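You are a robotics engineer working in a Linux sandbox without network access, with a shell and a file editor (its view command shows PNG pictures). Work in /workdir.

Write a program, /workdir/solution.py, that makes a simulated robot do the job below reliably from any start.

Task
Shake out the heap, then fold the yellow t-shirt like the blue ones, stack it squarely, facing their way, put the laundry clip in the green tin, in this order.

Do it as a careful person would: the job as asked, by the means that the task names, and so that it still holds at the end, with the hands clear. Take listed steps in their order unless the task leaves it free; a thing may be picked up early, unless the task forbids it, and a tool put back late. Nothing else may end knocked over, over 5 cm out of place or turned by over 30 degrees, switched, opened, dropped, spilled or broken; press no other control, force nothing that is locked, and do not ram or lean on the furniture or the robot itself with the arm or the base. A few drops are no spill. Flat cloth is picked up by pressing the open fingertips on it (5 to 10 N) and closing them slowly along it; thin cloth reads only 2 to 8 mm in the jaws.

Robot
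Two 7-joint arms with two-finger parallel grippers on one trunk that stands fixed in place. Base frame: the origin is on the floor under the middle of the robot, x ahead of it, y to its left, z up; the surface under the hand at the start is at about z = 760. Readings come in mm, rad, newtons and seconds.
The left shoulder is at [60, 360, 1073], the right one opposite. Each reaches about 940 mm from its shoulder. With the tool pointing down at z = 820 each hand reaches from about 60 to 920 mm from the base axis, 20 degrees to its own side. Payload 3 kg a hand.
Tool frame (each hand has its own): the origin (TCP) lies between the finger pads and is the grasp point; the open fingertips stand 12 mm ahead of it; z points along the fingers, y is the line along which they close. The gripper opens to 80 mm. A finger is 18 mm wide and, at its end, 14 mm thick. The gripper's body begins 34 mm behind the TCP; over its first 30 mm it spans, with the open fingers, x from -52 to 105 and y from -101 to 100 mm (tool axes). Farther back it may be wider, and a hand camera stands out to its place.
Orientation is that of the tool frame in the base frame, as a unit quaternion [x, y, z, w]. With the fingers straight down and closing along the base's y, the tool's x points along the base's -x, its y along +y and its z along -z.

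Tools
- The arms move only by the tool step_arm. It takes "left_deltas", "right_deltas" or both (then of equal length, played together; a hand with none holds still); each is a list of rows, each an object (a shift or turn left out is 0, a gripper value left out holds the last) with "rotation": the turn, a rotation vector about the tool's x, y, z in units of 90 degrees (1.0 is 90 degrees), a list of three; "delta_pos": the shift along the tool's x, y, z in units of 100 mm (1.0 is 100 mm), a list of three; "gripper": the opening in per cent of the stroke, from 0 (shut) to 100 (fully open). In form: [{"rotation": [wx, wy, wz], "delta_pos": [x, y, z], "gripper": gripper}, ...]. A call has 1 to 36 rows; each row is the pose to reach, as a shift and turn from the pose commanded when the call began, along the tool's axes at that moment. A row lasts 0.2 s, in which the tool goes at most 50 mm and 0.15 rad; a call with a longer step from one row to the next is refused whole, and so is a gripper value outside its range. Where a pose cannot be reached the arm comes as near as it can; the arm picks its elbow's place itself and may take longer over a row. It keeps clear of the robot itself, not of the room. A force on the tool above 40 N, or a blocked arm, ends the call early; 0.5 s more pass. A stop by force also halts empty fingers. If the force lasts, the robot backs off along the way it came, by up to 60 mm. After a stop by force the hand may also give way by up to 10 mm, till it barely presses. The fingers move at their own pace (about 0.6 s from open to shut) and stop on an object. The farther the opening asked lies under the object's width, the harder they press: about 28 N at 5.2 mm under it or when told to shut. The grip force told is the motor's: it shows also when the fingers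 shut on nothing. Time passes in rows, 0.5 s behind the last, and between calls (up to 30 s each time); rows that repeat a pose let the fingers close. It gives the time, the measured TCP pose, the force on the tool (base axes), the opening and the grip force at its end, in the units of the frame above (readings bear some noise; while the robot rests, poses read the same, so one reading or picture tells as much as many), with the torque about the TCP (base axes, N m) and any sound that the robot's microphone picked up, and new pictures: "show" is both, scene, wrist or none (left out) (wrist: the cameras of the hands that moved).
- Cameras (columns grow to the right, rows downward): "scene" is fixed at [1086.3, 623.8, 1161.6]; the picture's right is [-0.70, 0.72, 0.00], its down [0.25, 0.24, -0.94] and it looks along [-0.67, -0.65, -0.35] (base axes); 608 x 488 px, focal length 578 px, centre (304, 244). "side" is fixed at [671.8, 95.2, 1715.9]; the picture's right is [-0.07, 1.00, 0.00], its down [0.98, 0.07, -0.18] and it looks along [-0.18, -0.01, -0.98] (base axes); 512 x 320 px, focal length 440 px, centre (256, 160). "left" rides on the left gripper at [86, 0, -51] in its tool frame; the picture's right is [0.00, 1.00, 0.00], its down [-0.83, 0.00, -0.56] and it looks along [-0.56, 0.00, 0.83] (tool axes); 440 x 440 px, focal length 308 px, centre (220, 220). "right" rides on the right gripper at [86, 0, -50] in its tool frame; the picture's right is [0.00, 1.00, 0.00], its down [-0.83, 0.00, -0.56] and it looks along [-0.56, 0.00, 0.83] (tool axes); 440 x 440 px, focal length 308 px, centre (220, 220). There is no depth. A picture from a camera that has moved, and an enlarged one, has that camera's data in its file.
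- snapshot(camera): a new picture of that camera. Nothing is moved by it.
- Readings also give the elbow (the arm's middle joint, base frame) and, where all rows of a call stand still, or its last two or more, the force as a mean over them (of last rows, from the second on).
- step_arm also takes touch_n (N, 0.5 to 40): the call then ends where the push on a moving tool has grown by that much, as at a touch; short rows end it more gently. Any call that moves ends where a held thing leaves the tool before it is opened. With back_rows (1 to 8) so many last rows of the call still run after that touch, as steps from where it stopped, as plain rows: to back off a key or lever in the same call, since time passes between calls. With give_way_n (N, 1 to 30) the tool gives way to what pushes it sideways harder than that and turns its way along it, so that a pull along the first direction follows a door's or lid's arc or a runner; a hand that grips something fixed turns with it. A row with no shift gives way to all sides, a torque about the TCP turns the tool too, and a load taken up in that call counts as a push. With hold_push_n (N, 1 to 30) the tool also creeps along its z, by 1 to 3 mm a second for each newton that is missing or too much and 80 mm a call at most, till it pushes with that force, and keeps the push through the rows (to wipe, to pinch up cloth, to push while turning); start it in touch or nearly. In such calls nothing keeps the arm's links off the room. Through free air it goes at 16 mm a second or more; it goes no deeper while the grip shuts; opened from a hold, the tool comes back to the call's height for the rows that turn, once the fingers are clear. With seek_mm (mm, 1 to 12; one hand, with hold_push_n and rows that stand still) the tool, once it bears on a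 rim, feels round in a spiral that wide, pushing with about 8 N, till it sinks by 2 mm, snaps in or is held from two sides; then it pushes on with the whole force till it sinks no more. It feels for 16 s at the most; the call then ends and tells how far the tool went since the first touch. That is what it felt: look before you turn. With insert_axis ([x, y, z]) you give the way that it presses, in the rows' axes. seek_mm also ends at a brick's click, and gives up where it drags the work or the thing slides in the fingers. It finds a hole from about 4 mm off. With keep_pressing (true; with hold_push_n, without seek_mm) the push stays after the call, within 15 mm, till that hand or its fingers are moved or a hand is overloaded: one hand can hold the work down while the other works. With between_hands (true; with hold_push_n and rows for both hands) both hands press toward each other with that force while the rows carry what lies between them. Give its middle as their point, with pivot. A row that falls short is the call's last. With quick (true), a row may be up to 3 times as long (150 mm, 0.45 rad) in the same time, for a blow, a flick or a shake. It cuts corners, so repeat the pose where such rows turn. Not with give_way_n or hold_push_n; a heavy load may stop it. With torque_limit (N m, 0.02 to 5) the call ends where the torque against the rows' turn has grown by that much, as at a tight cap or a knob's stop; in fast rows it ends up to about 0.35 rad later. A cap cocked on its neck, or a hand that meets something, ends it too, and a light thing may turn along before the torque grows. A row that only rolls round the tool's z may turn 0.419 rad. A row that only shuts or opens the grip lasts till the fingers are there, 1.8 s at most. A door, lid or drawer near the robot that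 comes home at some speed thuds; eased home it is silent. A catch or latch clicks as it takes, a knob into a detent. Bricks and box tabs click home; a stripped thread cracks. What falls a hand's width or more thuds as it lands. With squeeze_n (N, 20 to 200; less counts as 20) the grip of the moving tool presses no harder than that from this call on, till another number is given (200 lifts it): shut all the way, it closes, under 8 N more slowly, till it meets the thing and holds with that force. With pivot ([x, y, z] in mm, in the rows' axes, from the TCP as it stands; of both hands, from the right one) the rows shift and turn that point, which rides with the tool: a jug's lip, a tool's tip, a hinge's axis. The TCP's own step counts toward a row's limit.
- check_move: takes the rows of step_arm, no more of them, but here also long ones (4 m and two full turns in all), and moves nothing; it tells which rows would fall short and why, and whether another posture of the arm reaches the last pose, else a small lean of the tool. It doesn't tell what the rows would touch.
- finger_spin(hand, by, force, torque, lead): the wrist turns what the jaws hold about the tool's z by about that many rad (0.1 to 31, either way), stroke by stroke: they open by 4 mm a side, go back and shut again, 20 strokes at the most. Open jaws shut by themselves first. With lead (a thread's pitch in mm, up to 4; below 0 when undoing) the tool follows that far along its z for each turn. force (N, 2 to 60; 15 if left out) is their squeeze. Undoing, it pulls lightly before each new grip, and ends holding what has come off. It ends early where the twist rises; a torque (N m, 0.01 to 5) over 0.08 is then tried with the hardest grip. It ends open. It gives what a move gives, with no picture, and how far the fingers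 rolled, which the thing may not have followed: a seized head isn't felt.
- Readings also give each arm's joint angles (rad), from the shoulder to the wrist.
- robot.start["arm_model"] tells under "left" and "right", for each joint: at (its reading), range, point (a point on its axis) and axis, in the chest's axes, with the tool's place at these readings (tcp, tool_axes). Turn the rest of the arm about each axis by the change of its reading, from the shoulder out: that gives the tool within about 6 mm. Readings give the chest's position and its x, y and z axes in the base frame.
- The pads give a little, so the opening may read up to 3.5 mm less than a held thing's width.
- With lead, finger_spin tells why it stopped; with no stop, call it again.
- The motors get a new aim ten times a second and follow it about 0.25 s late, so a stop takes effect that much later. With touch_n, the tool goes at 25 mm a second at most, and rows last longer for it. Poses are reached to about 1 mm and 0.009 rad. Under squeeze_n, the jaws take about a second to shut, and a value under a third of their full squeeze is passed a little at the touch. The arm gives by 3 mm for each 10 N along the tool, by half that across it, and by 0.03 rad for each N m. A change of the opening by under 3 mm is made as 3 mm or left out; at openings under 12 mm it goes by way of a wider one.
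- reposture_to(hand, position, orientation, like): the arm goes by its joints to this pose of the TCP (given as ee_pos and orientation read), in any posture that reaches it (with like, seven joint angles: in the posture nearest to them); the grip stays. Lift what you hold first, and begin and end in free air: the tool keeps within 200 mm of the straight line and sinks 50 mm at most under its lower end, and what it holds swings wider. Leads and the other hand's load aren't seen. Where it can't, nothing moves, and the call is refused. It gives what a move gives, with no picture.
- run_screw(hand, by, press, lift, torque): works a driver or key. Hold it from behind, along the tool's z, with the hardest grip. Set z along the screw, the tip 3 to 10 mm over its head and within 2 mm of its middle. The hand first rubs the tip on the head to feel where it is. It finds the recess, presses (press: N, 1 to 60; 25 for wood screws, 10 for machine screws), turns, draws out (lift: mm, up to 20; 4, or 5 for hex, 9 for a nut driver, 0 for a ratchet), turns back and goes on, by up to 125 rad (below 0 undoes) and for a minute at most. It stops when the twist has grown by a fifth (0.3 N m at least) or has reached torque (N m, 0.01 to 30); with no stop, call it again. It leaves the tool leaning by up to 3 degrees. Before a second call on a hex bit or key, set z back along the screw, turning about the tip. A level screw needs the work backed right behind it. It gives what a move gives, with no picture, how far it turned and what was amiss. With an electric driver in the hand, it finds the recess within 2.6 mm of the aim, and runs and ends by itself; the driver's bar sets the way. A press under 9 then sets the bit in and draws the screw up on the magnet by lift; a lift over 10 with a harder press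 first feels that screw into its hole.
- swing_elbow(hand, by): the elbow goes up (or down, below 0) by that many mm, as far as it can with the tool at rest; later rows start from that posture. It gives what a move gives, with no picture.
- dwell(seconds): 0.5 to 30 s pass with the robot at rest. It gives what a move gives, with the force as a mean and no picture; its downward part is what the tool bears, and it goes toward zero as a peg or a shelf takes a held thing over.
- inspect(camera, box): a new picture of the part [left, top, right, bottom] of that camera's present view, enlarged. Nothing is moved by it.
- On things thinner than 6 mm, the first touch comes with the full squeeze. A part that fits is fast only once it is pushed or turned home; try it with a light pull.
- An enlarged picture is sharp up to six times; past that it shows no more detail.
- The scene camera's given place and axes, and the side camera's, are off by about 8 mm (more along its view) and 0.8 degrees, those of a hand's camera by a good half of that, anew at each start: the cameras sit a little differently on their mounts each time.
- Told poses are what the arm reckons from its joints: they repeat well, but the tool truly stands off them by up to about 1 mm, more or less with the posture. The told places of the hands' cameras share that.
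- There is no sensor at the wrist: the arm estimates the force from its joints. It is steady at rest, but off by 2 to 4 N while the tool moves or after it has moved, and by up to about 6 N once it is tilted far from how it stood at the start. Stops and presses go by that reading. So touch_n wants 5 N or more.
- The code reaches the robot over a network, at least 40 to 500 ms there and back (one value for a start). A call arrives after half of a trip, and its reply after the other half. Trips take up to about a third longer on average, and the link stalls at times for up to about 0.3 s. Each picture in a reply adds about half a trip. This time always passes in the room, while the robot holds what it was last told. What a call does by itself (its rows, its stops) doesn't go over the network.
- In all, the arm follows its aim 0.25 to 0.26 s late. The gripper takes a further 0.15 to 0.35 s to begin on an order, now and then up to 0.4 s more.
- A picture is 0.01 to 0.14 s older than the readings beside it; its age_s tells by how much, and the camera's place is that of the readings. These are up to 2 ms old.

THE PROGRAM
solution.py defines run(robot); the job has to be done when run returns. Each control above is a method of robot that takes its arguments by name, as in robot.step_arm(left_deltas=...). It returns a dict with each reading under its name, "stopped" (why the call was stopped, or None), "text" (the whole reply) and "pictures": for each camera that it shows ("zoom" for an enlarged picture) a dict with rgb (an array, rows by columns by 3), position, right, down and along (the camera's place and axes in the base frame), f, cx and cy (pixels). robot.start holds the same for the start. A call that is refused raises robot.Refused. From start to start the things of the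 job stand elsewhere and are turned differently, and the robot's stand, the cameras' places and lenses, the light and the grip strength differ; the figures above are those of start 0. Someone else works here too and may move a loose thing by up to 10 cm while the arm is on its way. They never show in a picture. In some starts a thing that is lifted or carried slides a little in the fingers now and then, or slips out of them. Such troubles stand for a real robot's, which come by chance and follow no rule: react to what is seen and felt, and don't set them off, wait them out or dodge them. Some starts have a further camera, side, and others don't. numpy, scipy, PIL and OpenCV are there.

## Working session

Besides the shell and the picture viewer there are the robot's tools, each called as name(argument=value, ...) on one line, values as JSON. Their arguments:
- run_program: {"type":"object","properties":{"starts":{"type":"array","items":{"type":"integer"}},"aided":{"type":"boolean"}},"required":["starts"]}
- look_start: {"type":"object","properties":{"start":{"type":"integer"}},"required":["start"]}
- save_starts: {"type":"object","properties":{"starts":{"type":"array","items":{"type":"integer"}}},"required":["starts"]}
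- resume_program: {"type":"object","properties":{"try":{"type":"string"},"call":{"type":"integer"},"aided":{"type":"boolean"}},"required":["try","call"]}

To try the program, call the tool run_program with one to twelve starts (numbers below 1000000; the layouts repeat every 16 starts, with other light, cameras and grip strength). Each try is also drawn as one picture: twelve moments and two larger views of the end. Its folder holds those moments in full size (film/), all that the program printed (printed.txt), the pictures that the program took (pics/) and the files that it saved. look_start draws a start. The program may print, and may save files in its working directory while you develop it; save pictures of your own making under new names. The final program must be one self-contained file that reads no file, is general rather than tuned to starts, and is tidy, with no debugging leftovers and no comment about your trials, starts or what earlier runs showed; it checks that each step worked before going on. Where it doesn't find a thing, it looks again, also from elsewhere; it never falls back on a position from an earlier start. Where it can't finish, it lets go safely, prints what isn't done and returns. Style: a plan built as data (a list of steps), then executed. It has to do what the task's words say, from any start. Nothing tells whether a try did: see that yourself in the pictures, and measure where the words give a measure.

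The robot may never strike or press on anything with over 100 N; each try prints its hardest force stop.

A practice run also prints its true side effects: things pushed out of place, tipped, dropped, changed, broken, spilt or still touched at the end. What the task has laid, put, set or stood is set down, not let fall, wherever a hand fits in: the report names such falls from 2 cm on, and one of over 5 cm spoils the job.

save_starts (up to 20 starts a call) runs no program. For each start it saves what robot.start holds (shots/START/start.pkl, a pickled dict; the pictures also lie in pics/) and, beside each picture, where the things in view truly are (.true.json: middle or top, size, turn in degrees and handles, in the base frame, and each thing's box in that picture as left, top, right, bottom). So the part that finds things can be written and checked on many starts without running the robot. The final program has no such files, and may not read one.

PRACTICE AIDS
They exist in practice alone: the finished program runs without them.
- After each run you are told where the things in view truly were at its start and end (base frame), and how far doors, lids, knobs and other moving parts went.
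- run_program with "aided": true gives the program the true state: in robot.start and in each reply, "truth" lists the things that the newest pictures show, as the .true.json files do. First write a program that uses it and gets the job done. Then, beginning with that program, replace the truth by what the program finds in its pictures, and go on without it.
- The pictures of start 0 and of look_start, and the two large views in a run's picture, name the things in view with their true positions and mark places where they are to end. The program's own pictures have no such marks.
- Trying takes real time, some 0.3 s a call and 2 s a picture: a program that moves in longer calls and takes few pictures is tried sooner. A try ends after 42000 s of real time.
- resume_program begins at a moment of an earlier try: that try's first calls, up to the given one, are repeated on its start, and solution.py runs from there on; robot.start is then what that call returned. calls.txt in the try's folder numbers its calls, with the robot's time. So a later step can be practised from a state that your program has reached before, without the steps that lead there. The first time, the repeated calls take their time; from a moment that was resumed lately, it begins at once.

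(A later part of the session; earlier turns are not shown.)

```bash
cd /workdir; ls; ls dev runs; cat mk.sh; cat dev/base.py; cat dev/vis.py; cat dev/geo.py; cat dev/dbg.py
```

```text
__pycache__
dev
mk.sh
mont.py
pics
runs
shots
show.py
solution.py
start0
dev:
base.py
dbg.py
e1.py
e2.py
e3.py
e4.py
fake.py
geo.py
t1.py
t2.py
t3.py
t4.py
u.py
vis.py

runs:
002_start6
003_start0
004_start0
004_start11
004_start2
004_start5
005_start0
005_start1
005_start10
005_start12
005_start2
005_start3
005_start4
005_start5
005_start8
005_start9
#!/bin/bash
cd /workdir/dev; cat "$@" > /workdir/solution.py; python3 -m py_compile /workdir/solution.py && echo built
import time
import numpy as np
import cv2
from scipy.spatial.transform import Rotation as Rot

HANDS = ("left", "right")
SIDE = {"left": 1.0, "right": -1.0}
OTHER = {"left": "right", "right": "left"}
SHOULDER = {h: np.array([60.0, 360.0 * SIDE[h], 1073.0]) for h in HANDS}
DOWN = np.diag([-1.0, 1.0, -1.0])
REACH = 706.0
TABLE = 760.0


def unit(v):
    v = np.asarray(v, float)
    return v / max(np.linalg.norm(v), 1e-9)


def tool_axes(yaw, pitch=0.0):
    """Fingers down, then pitched away from the camera's side and turned about the vertical (degrees)."""
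    return Rot.from_euler("ZY", [yaw, -pitch], degrees=True).as_matrix() @ DOWN


def wrist(hand, p, R):
    flange = p - 207.0 * R[:, 2]
    out = flange - SHOULDER[hand]
    return flange - 88.0 * unit(out - (out @ R[:, 2]) * R[:, 2])


def stretch(hand, p, R):
    return np.linalg.norm(wrist(hand, p, R) - SHOULDER[hand])


def leaned(hand, p, R):
    """R, leaned away from the shoulder as far as it takes to reach p."""
    if stretch(hand, p, R) <= REACH:
        return R
    axis = unit(np.cross(R[:, 2], p - SHOULDER[hand]))
    lo, hi = 0.0, 1.1
    for _ in range(9):
        mid = (lo + hi) / 2
        if stretch(hand, p, Rot.from_rotvec(axis * mid).as_matrix() @ R) > REACH:
            lo = mid
        else:
            hi = mid
    return Rot.from_rotvec(axis * hi).as_matrix() @ R


def turn_between(A, B):
    return float(np.arccos(np.clip((np.trace(A.T @ B) - 1) / 2, -1, 1)))


def to(p=None, yaw=None, pitch=None, grip=None):
    return {"p": p, "yaw": yaw, "pitch": pitch, "grip": grip}


class Arms:
    """Moves the hands through poses given as (x, y, z, yaw, pitch) in the base frame."""

    def __init__(self, robot):
        self.robot = robot
        self.now = robot.start
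        self.told = {h: (self.pos(h), self.rot(h)) for h in HANDS}
        self.aim = {}
        for h in HANDS:
            R = self.rot(h)
            yaw = np.degrees(np.arctan2(-R[0, 1], R[1, 1]))
            yaw = (yaw + 45 * SIDE[h] + 180) % 360 - 180 - 45 * SIDE[h]
            self.aim[h] = np.r_[self.pos(h), yaw, np.degrees(np.arcsin(-R[2, 0]))]

    def pos(self, h):
        return np.array(self.now[h + "_ee_pos"], float)

    def rot(self, h):
        return Rot.from_quat(self.now[h + "_orientation"]).as_matrix()

    def opening(self, h):
        return self.now[h + "_opening"]

    def force(self, h):
        return np.array(self.now[h + "_ft_force"], float)

    def rows(self, way, step, turn):
        hands = [h for h in HANDS if any(h in w for w in way)]
        cur = {h: self.aim[h].copy() for h in hands}
        last = {h: self.told[h] for h in hands}
        out = []
        for w in way:
            goal, grip = {}, {}
            for h in hands:
                t = w.get(h, to())
                goal[h] = cur[h].copy()
                if t["p"] is not None:
                    goal[h][:3] = t["p"]
                for k, name in ((3, "yaw"), (4, "pitch")):
                    if t[name] is not None:
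                        goal[h][k] = t[name]
                grip[h] = t["grip"]
            far, wide = w.get("step", step), w.get("turn", turn)
            n = max([w.get("rows", 1)] + [int(np.ceil(max(np.linalg.norm(goal[h][:3] - cur[h][:3]) / far,
                    np.radians(np.linalg.norm(goal[h][3:] - cur[h][3:])) / wide) - 1e-6)) for h in hands])
            for k in range(1, n + 1):
                aim = {h: cur[h] + (goal[h] - cur[h]) * k / n for h in hands}
                pose = {h: (a[:3], leaned(h, a[:3], tool_axes(*a[3:]))) for h, a in aim.items()}
                m = max(int(np.ceil(max(np.linalg.norm(pose[h][0] - last[h][0]) / (far + 4),
                                        turn_between(last[h][1], pose[h][1]) / (wide + 0.008), 1))) for h in hands)
                for j in range(1, m + 1):
                    row = {}
                    for h in hands:
                        rv = Rot.from_matrix(last[h][1].T @ pose[h][1]).as_rotvec()
                        row[h] = (last[h][0] + (pose[h][0] - last[h][0]) * j / m,
                                  last[h][1] @ Rot.from_rotvec(rv * j / m).as_matrix(), grip[h], aim[h])
                    out.append(row)
                last = pose
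            cur = goal
        return out

    def go(self, *way, step=45.0, turn=0.138, **options):
        """Plays the waypoints; tells whether the hands got to the last one."""
        rows = self.rows(way, step, turn)
        show = options.pop("show", "none")
        for i in range(0, len(rows), 36):
            part = rows[i:i + 36]
            deltas = {}
            for h in part[0]:
                p0, R0 = self.told[h]
                deltas[h + "_deltas"] = []
                for p, R, grip, _ in (row[h] for row in part):
                    d = {"delta_pos": (R0.T @ (p - p0) / 100).tolist(),
                         "rotation": (Rot.from_matrix(R0.T @ R).as_rotvec() / (np.pi / 2)).tolist()}
                    if grip is not None:
                        d["gripper"] = float(np.clip(grip / 0.8, 0, 100))
                    deltas[h + "_deltas"].append(d)
            self.now = self.robot.step_arm(**deltas, **options, show=show if i + 36 >= len(rows) else "none")
            arrived = not self.now["stopped"]
            for h, (p, R, _, aim) in part[-1].items():
                off = np.linalg.norm(self.pos(h) - p) > 12 or turn_between(self.rot(h), R) > 0.08
                if off or self.now["stopped"] or "hold_push_n" in options:
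                    near = min(part, key=lambda row: np.linalg.norm(row[h][0] - self.pos(h))
                               + 200 * turn_between(row[h][1], self.rot(h)))
                    self.told[h] = (self.pos(h), self.rot(h))
                    self.aim[h] = np.r_[self.pos(h), near[h][3][3:]]
                    arrived &= not off or "hold_push_n" in options
                else:
                    self.told[h], self.aim[h] = (p, R), aim.copy()
            if not arrived:
                return False
        return True

    def picture(self, camera):
        return self.robot.snapshot(camera=camera)["pictures"][camera]


def project(pic, P):
    d = np.asarray(P, float) - pic["position"]
    z = d @ pic["along"]
    return np.stack([pic["cx"] + pic["f"] * (d @ pic["right"]) / z,
                     pic["cy"] + pic["f"] * (d @ pic["down"]) / z], -1)


def rays(pic, uv):
    uv = np.asarray(uv, float)
    return (np.asarray(pic["along"]) + (uv[..., :1] - pic["cx"]) / pic["f"] * np.asarray(pic["right"])
            + (uv[..., 1:] - pic["cy"]) / pic["f"] * np.asarray(pic["down"]))


def on_plane(pic, uv, z):
    r = rays(pic, uv)
    return pic["position"] + r * ((z - pic["position"][2]) / np.minimum(r[..., 2:], -1e-3))


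def chroma(rgb):
    v = np.log(cv2.GaussianBlur(rgb.astype(np.float32), (0, 0), 0.8) + 2.0)
    return v[..., 0] - v[..., 1], v[..., 1] - v[..., 2], v[..., 1]


def yellow(pic):
    rg, gb, g = chroma(pic["rgb"])
    m = ((gb - 0.5 * rg > 0.6) & (rg < 0.68) & (rg > 0.1)).astype(np.uint8)
    m = cv2.morphologyEx(m, cv2.MORPH_OPEN, np.ones((3, 3), np.uint8))
    n, lab, st, _ = cv2.connectedComponentsWithStats(m)
    if n < 2:
        return m
    return (lab == 1 + np.argmax(st[1:, 4])).astype(np.uint8)


def mask_points(pic, m, z):
    v, u = np.nonzero(m)
    return on_plane(pic, np.stack([u + 0.5, v + 0.5], -1), z)


HAND_BALLS = np.array([[0, 0, -15, 25], [0, 70, -75, 42], [0, -70, -75, 42], [0, 0, -80, 52], [95, 0, -65, 32],
                       [50, 0, -85, 25], [0, 0, -140, 55], [0, 0, -207, 60], [0, 0, -255, 50]], float)
UNDERSIDE = np.array([[x, y, -36.0] for x in (-34, 0, 34) for y in (-101, -67, -33, 0, 33, 67, 101)]
                     + [[x, y, -36.0] for x in (-52, 70, 105) for y in (-25, 25)])


def balls(hand, p, R):
    """The hand and forearm as balls (x, y, z, radius), with the elbow up."""
    S, W = SHOULDER[hand], wrist(hand, p, R)
    d = np.linalg.norm(W - S)
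    u = (W - S) / d
    along = (d * d + 326.6 ** 2 - 392.8 ** 2) / (2 * d)
    elbow = S + along * u + np.sqrt(max(326.6 ** 2 - along ** 2, 0)) * unit([0, 0, 1] - u[2] * u)
    arm = [np.r_[W + (elbow - W) * k, 62] for k in (0, 0.2, 0.4, 0.6, 0.8)]
    return np.vstack([np.c_[p + HAND_BALLS[:, :3] @ R.T, HAND_BALLS[:, 3]], arm])


def clearance(A, B):
    return float((np.linalg.norm(A[:, None, :3] - B[None, :, :3], axis=2) - A[:, 3:] - B[:, 3]).min())


class Grid:
    """Cells of the table's plane: rows run along x, columns along y."""

    def __init__(self, x0, x1, y0, y1, cell=2.0):
        self.origin, self.cell = np.array([x0, y0], float), cell
        self.xy = np.stack(np.meshgrid(np.arange(x0, x1, cell), np.arange(y0, y1, cell), indexing="ij"), -1)
        self.shape = self.xy.shape[:2]

    def at(self, values, P):
        ij = np.rint((np.asarray(P)[..., :2] - self.origin) / self.cell).astype(int)
        return values[np.clip(ij[..., 0], 0, self.shape[0] - 1), np.clip(ij[..., 1], 0, self.shape[1] - 1)]

    def warp(self, pic, image, z):
        uv = project(pic, np.dstack([self.xy, np.full(self.shape, z)])).astype(np.float32) - 0.5
        return cv2.remap(image, uv[..., 0], uv[..., 1], cv2.INTER_LINEAR)

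T0=time.time()
def truth(b, name="yellow t-shirt"):
    for x in b.now.get("truth") or []:
        if x["name"] == name:
            return x
def note(*a):
    with open('log.txt','a') as f: print(*a,file=f)
NC=[0]
def log(b,tag):
    t=truth(b) or {}
    I=lambda v:[int(round(x)) for x in v]
    note('%-9s t=%.1f real=%.0f'%(tag,b.now['time'],time.time()-T0),'L',I(b.pos('left')),b.opening('left'),I(b.force('left')),'R',I(b.pos('right')),b.opening('right'),I(b.force('right')), b.now['stopped'] or '')
    if t: note('      own',[I(c) for c in t['own_corners']],'neck',I(t['neck']),'open',t['lies_open'],'top',t['top_z'])
    for l in b.now['text'].split('\n'):
        if 'reach' in l or 'short' in l or 'sound' in l or 'left the' in l: note('      !',l[:200])
_go=Arms.go
def go_logged(self,*a,tag='',**k):
    r=_go(self,*a,**k); log(self,tag+('' if r else ' FAIL')); return r
Arms.go=go_logged
def keep(name,pic):
    import pickle
    pickle.dump({k:v for k,v in pic.items()},open(name+'.pkl','wb'))
```

```bash
cd /workdir; cat dev/e4.py; cat dev/fake.py; cat dev/u.py; cat dev/t3.py; cat show.py
```

```text
EDGE=553.0
class Lost(Exception): pass
def flat(v): return np.array([v[0],v[1],0.])
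class Job:
    def __init__(s,robot):
        s.b=Arms(robot); s.robot=robot; s.T={}
        k=int(robot.start['left_ee_pos'][0]*10)+int(robot.start['right_ee_pos'][0]*10)
        s.var=k%2; note('var',s.var)
    def learn(s):
        for t in s.b.now.get('truth') or []:
            if t['name']=='folded blue t-shirt' and t['centre'][2]<790: s.T['low']=t
            else: s.T[t['name']]=t
    def survey(s):
        b=s.b; y0=truth(b)['centre'][1]
        for (r,l) in (((640,y0-330,1120),(660,y0+400,1120)),((640,y0-220,1120),(660,y0+250,1120)),((680,y0-120,1100),(760,y0+300,1100))):
            b.go({'right':to(r,0,0),'left':to(l,0,0)},show='wrist',tag='survey'); s.learn()
        s.grid=G=Grid(480,1080,y0-420,y0+560)
        s.H=np.full(G.shape,TABLE)
        s.T.setdefault('cup of rice',{'centre':[940,y0-133,786],'size':[78,78,52],'yaw':0,'foot_top_z':[760,812]}); s.T['cup of rice']['size']=[78,78,52]
        s.T.setdefault('shallow wicker basket',{'centre':[690,y0-360,786],'size':[270,220,52],'yaw':-90,'foot_top_z':[760,820]})
        for n,t in s.T.items():
            if 'foot_top_z' in t:
                a=np.radians(t['yaw']); d=G.xy-t['centre'][:2]
                m=(abs(d@[np.cos(a),np.sin(a)])<t['size'][0]/2+5)&(abs(d@[-np.sin(a),np.cos(a)])<t['size'][1]/2+5)
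                s.H[m]=np.maximum(s.H[m],t['foot_top_z'][1])
        band=s.H[(G.xy[:,0,0]>600)&(G.xy[:,0,0]<820)].max(0)>780; Y=G.xy[0,:,1]
        s.lo=Y[band&(Y<y0)].max()-5; s.hi=Y[band&(Y>y0)].min()+5; s.mid=(s.lo+s.hi)/2
        note('gap',s.lo,s.hi,list(s.T))
    def free(s,*way,**k): return s.b.go(*way,step=90,turn=.3,quick=True,**k)
    def park(s,h): return to([600,s.mid+SIDE[h]*400,1080],0,0,80)
    def look(s,h,y,z=1080,x=610,other=None,tag='look'):
        b=s.b; w=[]
        low={k:to(flat(b.aim[k])+[0,0,max(b.aim[k][2],900)]) for k in ([h,OTHER[h]] if other else [h])}
        goal={h:to([x,y,z],0,0,80)}
        if other: goal[OTHER[h]]=s.park(OTHER[h])
        s.free(low,goal,show='wrist',tag=tag)
        pic=b.now['pictures'][h]
        return pic,s.grid.warp(pic,yellow(pic)*255,TABLE+5)>127
    def fit(s,h,p,yaw,gap,avoid=None):
        best=(1e9,0)
        for pitch in (0,-8,8,-15,15,-22,22,-30,-38):
            R=tool_axes(yaw,pitch); q=np.array([p[0],p[1],TABLE+15.])
            P=q+UNDERSIDE@R.T
            bad=max(0,stretch(h,q,R)-REACH)+max(0,(s.grid.at(s.H,P)+4-P[:,2]).max())
            if avoid is not None and bad<20:
                bad+=max(0,15-min(clearance(balls(h,q+[0,0,z],R),avoid) for z in (0,70)))
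            c=bad*10+abs(pitch)*.6
            if c<best[0]: best=(c,pitch)
            if bad==0: break
        return best
    def yaws(s,h):
        return np.arange(-100,200,10.)*-SIDE[h]
    def grasp_tip(s,h,mask,tip,gap=36,avoid=None):
        G=s.grid
        D=cv2.distanceTransform(mask.astype(np.uint8),cv2.DIST_L2,3)*G.cell
        D[G.xy[...,0]<EDGE+6]=0
        C=G.xy[(np.linalg.norm(G.xy-tip[:2],axis=2)<70)&(D>0)]
        best=None
        for yaw in s.yaws(h):
            c=tool_axes(yaw)[:2,1]*(gap/2+7)
            ok=np.minimum(G.at(D,C+c),G.at(D,C-c))
            cost=np.linalg.norm(C-tip[:2],axis=1)+6*np.maximum(0,7-ok)
            i=np.argmin(cost); k,pitch=s.fit(h,C[i],yaw,gap,avoid)
            k+=2*cost[i]+abs(yaw+45*SIDE[h])*.12
            if best is None or k<best[0]: best=(k,C[i],yaw,pitch)
        note('grasp_tip',h,np.round(tip),best)
        return best[1:]
    def grasp_across(s,h,p,close,gap,avoid=None):
        base=np.degrees(np.arctan2(-close[0],close[1])); best=None
        for turn in (-360,-180,0,180,360):
            for dev in (0,8,-8,16,-16,24,-24,32,-32):
                yaw=base+turn+dev
                if not -100<=yaw*-SIDE[h]<=195: continue
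                k,pitch=s.fit(h,p,yaw,gap,avoid)
                k+=abs(dev)+abs(yaw+45*SIDE[h])*.05
                if best is None or k<best[0]: best=(k,np.array(p[:2]),yaw,pitch)
        note('grasp_across',h,best)
        return best[1:]
    def pinch(s,grasps,gap,extra=0):
        b=s.b
        at=lambda z:{h:to([g[0][0],g[0][1],z],g[1],g[2],gap) for h,g in grasps.items()}
        if not s.free(at(TABLE+150),at(TABLE+70),tag='over'): raise Lost('blocked')
        if s.var==0:
            b.go({**at(TABLE+21+extra),'step':26},tag='above')
            b.go(*[{h:to(grip=g) for h in grasps} for g in (gap,gap,0)],hold_push_n=7,show='wrist',tag='pinched')
        else:
            z=TABLE+13.5+extra
            b.go({**at(TABLE+25+extra),'step':26},{**at(z),'rows':2},
                 *[{h:to([g[0][0],g[0][1],z-.3*(k%2)],grip=gap*f) for h,g in grasps.items()} for k,f in enumerate((1,.75,.5,.25,0,0))],show='wrist',tag='pinched')
    def holds(s,*hs):
        for h in hs:
            if s.b.opening(h)<0.8: raise Lost(h+' is empty')
    def shake(s,hs,amp=(0,0,-70),n=2,**k):
        P={h:s.b.aim[h][:3].copy() for h in hs}
        s.b.go(*[{h:to(P[h]+np.array(amp)*k) for h in hs} for k in [1,0]*n+[0]],step=140,turn=.43,quick=True,tag='shaken',**k)
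    def corners(s,mask):
        G=s.grid
        m=(mask&(G.xy[...,0]>EDGE)).astype(np.uint8)
        cnt=max(cv2.findContours(m,cv2.RETR_EXTERNAL,cv2.CHAIN_APPROX_NONE)[0],key=len)
        hull=cv2.convexHull(cnt)[:,0]
        fill=cv2.filter2D(mask.astype(np.float32),-1,(lambda k:k/k.sum())(cv2.getStructuringElement(cv2.MORPH_ELLIPSE,(41,41)).astype(np.float32)))
        return G.xy[hull[:,1],hull[:,0]],fill[hull[:,1],hull[:,0]]
    def first(s):
        b=s.b
        h='left' if s.mid>-40 else 'right'; o=OTHER[h]
        _,m1=s.look(o,s.mid+SIDE[o]*130,other=True)
        _,m2=s.look(h,s.mid+SIDE[h]*130,x=720,other=True)
        m=m1&m2
        P,fill=s.corners(m); c=s.grid.xy[m].mean(0)
        far=np.linalg.norm(P-SHOULDER[h][:2],axis=1)
        i=np.argmax(np.linalg.norm(P-c,axis=1)-300*fill-3*np.maximum(0,far-830)-3*np.maximum(0,EDGE+25-P[:,0]))
        s.pinch({h:s.grasp_tip(h,m,P[i],40)},40,2); s.holds(h)
        return h
    def line(s,h):
        b=s.b; k=SIDE[h]; o=OTHER[h]; y=s.mid
        s.free({h:to(b.aim[h][:3]+[0,0,160])},{h:to([650,y-k*60,1300],-90*k,0)},tag='lifted')
        s.shake([h]); s.holds(h)
        b.go({h:to([665,y-k*130,1280])},{h:to([670,y-k*60,1160])},{h:to([670,y+k*200,990])},tag='line')
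        for z in (900,830,None):
            pic,m=s.look(o,y-k*150,1060,620)
            P,fill=s.corners(m); hp=b.pos(h)
            d=np.linalg.norm(P-hp[:2],axis=1)*((P[:,1]-hp[1])*k<0)
            i=np.argmax(d-100*fill)
            if d[i]>250 or z is None: break
            b.go({h:to([670,y+k*(200 if z>850 else 170),z])},tag='lower')
        g=s.grasp_tip(o,m,P[i],36,balls(h,b.pos(h),b.rot(h)))
        s.pinch({o:g},36); s.holds(h,o)
        return o
    def span(s):
        d=s.b.pos('left')-s.b.pos('right')
        return np.linalg.norm(d[:2])+0.6*abs(d[2])
    def hang(s,d,z,dz=None):
        b=s.b; dz=dz or {h:0 for h in HANDS}
        low=min(HANDS,key=lambda h:b.aim[h][2])
        d0=min(d,max(np.linalg.norm((b.pos('left')-b.pos('right'))[:2]),260))
        up={h:to(flat(b.aim[h])+[0,0,max(b.aim[h][2],870)]) for h in HANDS}
        ok=b.go(up,{h:to([640,s.mid+SIDE[h]*d0/2,z-120],-90*SIDE[h],0) for h in HANDS},{h:to([520,s.mid+SIDE[h]*d/2,z+dz[h]]) for h in HANDS},step=70,turn=.3,quick=True,tag='hang')
        if not ok: raise Lost('blocked')
        s.shake(HANDS,(40,0,-60),show='wrist'); s.holds(*HANDS)
    def trail(s,kept,d):
        b=s.b; h=OTHER[kept]
        Y={k:s.mid+SIDE[k]*d/2 for k in HANDS}
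        at=lambda x,z:{k:to([x,Y[k],z]) for k in HANDS}
        b.go({**at(510,960),'step':70},at(690,900),at(830,930),step=55,quick=True,tag='trail')
        b.go({h:to([810,s.mid+SIDE[h]*110,860])},{h:to(grip=50),'rows':1},tag='let go')
        pic,m=s.look(h,s.mid+SIDE[h]*70,1080,600)
        P,fill=s.corners(m); kp=b.pos(kept)
        near=(P[:,0]<P[:,0].min()+70)
        score=-P[:,0]-400*fill+0.35*P[:,1]*SIDE[kept]-1000*~near
        i=np.argmax(score)
        g=s.grasp_tip(h,m,P[i],36,balls(kept,kp,b.rot(kept)))
        s.pinch({h:g},36); s.holds(*HANDS)
        return h
    def own(s):
        s.b.picture('left') if not truth(s.b) else None
        t=truth(s.b); return np.array(t['own_corners']),np.array(t['neck'])
    def faceup(s):
        O,N=s.own(); a=O[1]-O[0]; c=N-(O[0]+O[1])/2
        return a[0]*c[1]-a[1]*c[0]>0
    def lay(s):
        b=s.b
        s.hang(285,1200)
        O,N=s.own()
        sh='left' if N[1]>O[:2,1].mean() else 'right'; hh=OTHER[sh]; k=SIDE[sh]
        Y={hh:s.mid-k*178,sh:s.mid+k*100}
        at=lambda xh,zh,xs,zs:{hh:to([xh,Y[hh],zh]),sh:to([xs,Y[sh],zs])}
        b.go(at(490,1120,490,1200),at(490,880,490,960),step=70,quick=True,tag='side hang',show='wrist')
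        b.go(at(600,830,630,900),at(805,815,860,880),show='both',tag='laid')
        s.holds(*HANDS)
        up=s.faceup(); note('faceup',up,'collar',sh)
        if up:
            b.go(at(815,790,872,830),{h:to(grip=40) for h in HANDS},{**at(815,850,872,880),'step':30},tag='released')
        else:
            b.go(at(840,930,860,1030),at(830,830,830,850),{h:to(grip=40) for h in HANDS},{**at(830,890,830,910),'step':30},tag='released')
        return up,sh
    def overview(s,tag='view'):
        h='left' if s.mid>-40 else 'right'
        return s.look(h,s.mid,1130,620,other=True,tag=tag)
    def flip(s,sh):
        pic,m=s.overview()
        P,fill=s.corners(m); k=SIDE[sh]; hh=OTHER[sh]
        S=P[np.argmax(P@[-1,.45*k]-100*fill)]; H=P[np.argmax(P@[-.7,-k]-100*fill)]
        gs={sh:s.grasp_tip(sh,m,S,36)}
        gs[hh]=s.grasp_tip(hh,m,H,36,balls(sh,np.r_[gs[sh][0],800],tool_axes(*gs[sh][1:])))
        s.pinch(gs,36); s.holds(*HANDS)
    def frame(s):
        O,N=s.own()
        near=O[np.argmin(O[:2,0])]; hem=(O[0]+O[1])/2
        note('hem width',np.linalg.norm(O[0]-O[1]),'length',np.linalg.norm(hem-N))
        a=unit(flat(hem-N)); v=np.array([-a[1],a[0],0]); v*=np.sign(v[0])
        return flat(N),a,v
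    def tuck(s,N,a,v,side,final=None):
        b=s.b; gap=40
        sh='left' if a[1]<0 else 'right'; hh=OTHER[sh]
        P={sh:N+45*a+side*96*v,hh:N+345*a+side*96*v}
        gs={h:s.grasp_across(h,P[h],v,gap) for h in HANDS}
        s.pinch(gs,gap); s.holds(*HANDS)
        w=side*v
        if final is None:
            Q=P; hs={sh:140,hh:110}; inw={sh:125,hh:100}
        else:
            k=SIDE[sh]; Q={sh:np.array([final,s.mid+k*150,0]),hh:np.array([final,s.mid-k*150,0])}
            w=np.array([side,0,0.]); hs={sh:175,hh:160}; inw={sh:165,hh:160}
        Z=np.array([0,0,1.]); T=TABLE+12
        yaw={h:np.round((gs[h][1]-90)/180)*180+90 if final else gs[h][1] for h in HANDS}
        b.go({h:to(P[h]-side*v*8+Z*(T+35)) for h in HANDS},{h:to(Q[h]-w*inw[h]+Z*(T+hs[h]),yaw[h],0) for h in HANDS},{'rows':1},step=35,show='both',tag='apex')
        s.holds(*HANDS)
        b.go({h:to(Q[h]-w*70+Z*(T+38)) for h in HANDS},{h:to(Q[h]-w*12+Z*(T+18),None,gs[h][2] if final is None else 0) for h in HANDS},{h:to(Q[h]-w*10+Z*(T+9)) for h in HANDS},step=25,show='wrist',tag='tucked')
        b.go({h:to(grip=30) for h in HANDS},{**{h:to(Q[h]+Z*(T+70)) for h in HANDS},'step':20},tag='released')
    def stack(s):
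        b=s.b; h='left'
        N,a,v=s.frame()
        s.look(h,s.hi+90,1100,760,other=True,tag='pile'); s.learn()
        t=s.T['folded blue t-shirt']; ang=np.radians(t['yaw']+90); e=np.array([np.cos(ang),np.sin(ang),0]); c=flat(t['centre']); top=t['foot_top_z'][1]
        gap=60
        g=s.grasp_across(h,N+222*a,a,gap)
        turn=np.degrees(np.arctan2(e[1],e[0])-np.arctan2(-a[1],-a[0])); turn=(turn+180)%360-180
        if not -195<g[1]+turn<100: g=(g[0],g[1]-180*np.sign(g[1]+turn+45),-g[2])
        s.pinch({h:g},gap,2); s.holds(h)
        Z=np.array([0,0,1.]); p=flat(g[0])
        b.go({h:to(p+Z*900,None,0)},step=20,show='both',tag='half up')
        b.go({h:to(p+Z*1050)},step=25,show='both',tag='up')
        s.free({'right':to([p[0]-150,p[1]-330,900],65,60)},show='wrist',tag='watch')
        far=c+e*115
        while stretch(h,far+Z*1040,leaned(h,far+Z*1040,tool_axes(g[1]+turn)))>REACH+1: far=far-e*5
        b.go({h:to(far+Z*1050,g[1]+turn)},step=30,show='both',tag='over pile')
        b.go({h:to(far+Z*(top+205))},{h:to(c-e*75+Z*(top+50))},{h:to(c-e*100+Z*(top+28))},step=22,show='both',tag='on pile')
        b.go({h:to(grip=40)},{h:to(c-e*115+Z*(top+90)),'step':20},tag='released')
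        s.look(h,c[1],1100,760,tag='result'); b.picture('scene'); note(truth(b)); note(truth(b,'folded blue t-shirt'))
    def dump(s):
        b=s.b
        hs=[h for h in HANDS if 0.8<b.opening(h)<25]
        s.free({h:to(flat(b.aim[h])+[0,0,max(b.aim[h][2],900)]) for h in HANDS})
        if len(hs)==2:
            s.free({h:to([680,s.mid+SIDE[h]*130,1000],-90*SIDE[h],0) for h in HANDS}); b.go({'right':to(grip=80)}); hs=['left']
        s.free({h:s.park(h) for h in HANDS if h not in hs})
        for h in hs:
            s.free({h:to([680,s.mid,1280],-90*SIDE[h],0)})
            b.go({h:to([700,s.mid-SIDE[h]*80,1150])},{h:to([700,s.mid+SIDE[h]*90,850])},{h:to(grip=60)},tag='dumped')
def run(robot):
    s=Job(robot); b=s.b
    s.survey()
    while b.now['time']<120:
        try:
            kept=s.line(s.first())
            for k in range(3):
                d=s.span(); note('span',d)
                if k and d<375: break
                d=min(d,450)
                s.hang(d,1170); kept=s.trail(kept,d)
            up,sh=s.lay()
            if not up:
                s.flip(sh); up,sh=s.lay()
            s.overview('flat')
            if not up or truth(b)['lies_open']<0.55: raise Lost('not flat')
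            s.tuck(*s.frame(),-1,final=600)
            s.overview('tuck1')
            N,a,v=s.frame()
            a=np.array([0,np.sign(a[1]),0]); N[0]=696
            s.tuck(N,a,np.array([1.,0,0]),1)
            s.overview('tuck2')
            s.stack()
            return
        except Lost as e:
            note('LOST',e); s.dump()
# kinematic dry run: checks row limits and reach, with pictures taken from a saved start
import sys,numpy as np,pickle,json,glob,os
from scipy.spatial.transform import Rotation as Rot
from u import *
class Fake:
    class Refused(Exception): pass
    def __init__(s,n):
        s.start=start(n); s.start['truth']=list(things(n).values()); s.st=dict(s.start); s.calls=0; s.n=n; s.k=1 if n%2 else -1
    def step_arm(s,left_deltas=None,right_deltas=None,quick=False,show='none',**k):
        s.calls+=1
        st=dict(s.st); n=0
        if left_deltas and right_deltas: assert len(left_deltas)==len(right_deltas)
        for h,D in (('left',left_deltas),('right',right_deltas)):
            if not D: continue
            assert 1<=len(D)<=36; n=len(D)
            p0=np.array(st[h+'_ee_pos']);R0=Rot.from_quat(st[h+'_orientation']); lp,lr=np.zeros(3),Rot.identity()
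            for r in D:
                p=np.array(r['delta_pos'])*100;R=Rot.from_rotvec(np.array(r['rotation'])*np.pi/2)
                assert np.linalg.norm(p-lp)<=(150 if quick else 50),(p,lp); assert (lr.inv()*R).magnitude()<=(.45 if quick else .15)
                lp,lr=p,R
                if G['stretch'](h,p0+R0.apply(p),(R0*R).as_matrix())>716: print('far',s.calls,h,(p0+R0.apply(p)).round())
                if 'gripper' in r: st[h+'_opening']=max(5,r['gripper']*.8)
            st[h+'_ee_pos']=list(p0+R0.apply(lp)); st[h+'_orientation']=list((R0*lr).as_quat())
        st['time']+=n*.2+.7; s.st=st; s.render(); return st
    def render(s):
        st=s.st; st['pictures']=dict(st['pictures']); y0=things(s.n)['yellow t-shirt']['centre'][1]
        half=[(0,0),(-12,59),(40,145),(115,250),(191,194),(178,150),(400,145)]
        pts=half+[(a,-v) for a,v in half[::-1]]
        k=s.k; P=np.array([[max(700+v,555),y0-25+k*(195-a),764] for a,v in pts])
        for h in ('left','right'):
            R=Rot.from_quat(st[h+'_orientation']).as_matrix(); p=np.array(st[h+'_ee_pos'])
            pic={'position':p+R@[86,0,-51],'right':R[:,1],'down':R@[-.826,0,-.564],'along':R@[-.564,0,.826],'f':308.5,'cx':220.,'cy':220.}
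            im=np.full((440,440,3),(110,90,65),np.uint8)
            if p[2]>950: cv2.fillPoly(im,[proj(pic,P).clip(-3000,3000).astype(np.int32)],(150,105,33))
            pic['rgb']=im; st['pictures'][h]=pic
        O=[[555,y0-25-k*205,762],[845,y0-25-k*205,762]][::k]
        st['truth']=[t for t in s.start['truth'] if t['name'] not in('yellow t-shirt','folded blue t-shirt')]+[{'name':'yellow t-shirt','centre':[700,y0,770],'own_corners':O+O,'neck':[700,y0-25+k*195,762],'lies_open':.9,'top_z':780},{'name': 'folded blue t-shirt', 'centre': [850.0, y0+280, 795.0], 'size': [189.0, 229.0, 21.0], 'yaw': -87.0, 'tilt': 0, 'foot_top_z': [785.0, 806.0]}]
    def snapshot(s,camera): return s.st
    def __getattr__(s,n): return lambda **k: s.st
if __name__=='__main__':
    os.makedirs('/tmp/fk',exist_ok=True); os.chdir('/tmp/fk')
    if os.path.exists('log.txt'): os.remove('log.txt')
    G={}; exec(open('/workdir/solution.py').read(),G)
    for n in map(int,sys.argv[1:]):
        f=Fake(n); G['run'](f); print(n,'calls',f.calls,'time',f.st['time'])
import json,glob,pickle,cv2,numpy as np,sys
sys.path.insert(0,'/workdir')
from mont import mont
def load(f):
    f=f[:-4] if f.endswith('.png') else f
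    p=json.load(open(f+'.json'))
    for k in ('position','right','down','along'): p[k]=np.array(p[k])
    p['rgb']=cv2.imread(f+'.png')[:,:,::-1].copy()
    return p
def start(s): return pickle.load(open(f'/workdir/shots/{s}/start.pkl','rb'))
def things(s):
    T={}
    for f in glob.glob(f'/workdir/shots/{s}/pics/*.true.json'):
        for t in json.load(open(f))['things']: T[t['name']]=t
    return T
def proj(p,P):
    d=np.asarray(P,float)-p['position']; z=d@p['along']
    return np.stack([p['cx']+p['f']*(d@p['right'])/z,p['cy']+p['f']*(d@p['down'])/z],-1)
def ortho(p,x0,x1,y0,y1,z=760,res=1.0):
    X,Y=np.meshgrid(np.arange(x1,x0,-res),np.arange(y1,y0,-res),indexing='ij')
    uv=proj(p,np.stack([X,Y,np.full_like(X,z)],-1)).astype(np.float32)
    return cv2.remap(p['rgb'],uv[...,0]-.5,uv[...,1]-.5,cv2.INTER_CUBIC)
from u import *
import re,ast
def parse(run):
    L=open(run+'/log.txt').read().split('\n'); out=[]
    for i,l in enumerate(L):
        m=re.match(r'(\S.*?)\s+t=([\d.]+)',l)
        if m:
            d={'tag':m.group(1),'t':float(m.group(2))}
            d['L']=ast.literal_eval(re.search(r'L (\[.*?\])',l).group(1)); d['R']=ast.literal_eval(re.search(r'R (\[.*?\])',l).group(1))
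            if 'own' in L[i+1]:
                d['own']=ast.literal_eval(re.search(r'own (\[\[.*?\]\])',L[i+1]).group(1)); d['neck']=ast.literal_eval(re.search(r'neck (\[.*?\])',L[i+1]).group(1))
            out.append(d)
    return out
if __name__=='__main__':
  for name,tag,idx in (('a','line',0),('b','look',1)):
    ims=[]
    for s in (0,1,2,3,5,8,9,10,12):
        run=f'/workdir/runs/005_start{s}'; P=parse(run)
        d=[p for p in P if p['tag']==tag][idx]
        best=None
        for f in glob.glob(run+'/pics/*t.json'):
            p=json.load(open(f)); h='L' if 'left' in f else 'R'
            if d[h][2]<1000: continue
            e=np.linalg.norm(np.array(p['position'])-d[h]-np.array([0,86 if h=='L' else -86,51]))
            if best is None or e<best[0]: best=(e,f)
        p=load(best[1][:-5]); im=np.clip(p['rgb']*1.3,0,255).astype(np.uint8)
        for n,c in zip(('H1','H2','S1','S2','N'),d['own']+[d['neck']]):
            u,v=proj(p,c).astype(int); cv2.circle(im,(u,v),3,(0,255,255),-1); cv2.putText(im,n,(u+3,v),0,.45,(255,255,255))
        cv2.putText(im,str(s),(5,20),0,.7,(255,0,0),2); ims.append(im[:380])
    mont(ims,5,f'/workdir/pics/{name}.png')
a=cv2.imread('/workdir/pics/a.png');b=cv2.imread('/workdir/pics/b.png')
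cv2.imwrite('/workdir/pics/a.png',cv2.resize(np.vstack([a,b]),None,fx=.85,fy=.85,interpolation=cv2.INTER_AREA))
import sys,cv2,numpy as np,glob,os
# usage: show.py out cols size files...
out,cols,size=sys.argv[1],int(sys.argv[2]),int(sys.argv[3])
fs=sys.argv[4:]
ims=[]
for f in fs:
    i=cv2.imread(f); s=size/max(i.shape[:2]); i=cv2.resize(i,None,fx=s,fy=s,interpolation=cv2.INTER_AREA if s<1 else cv2.INTER_CUBIC)
    cv2.putText(i,os.path.basename(f)[:-4],(3,14),0,0.45,(0,255,255),1); ims.append(i)
h=max(i.shape[0] for i in ims);w=max(i.shape[1] for i in ims)
M=np.zeros(((len(ims)+cols-1)//cols*h,cols*w,3),np.uint8)
for k,i in enumerate(ims): M[k//cols*h:k//cols*h+i.shape[0],k%cols*w:k%cols*w+i.shape[1]]=i
cv2.imwrite('pics/'+out+'.png',M)
```

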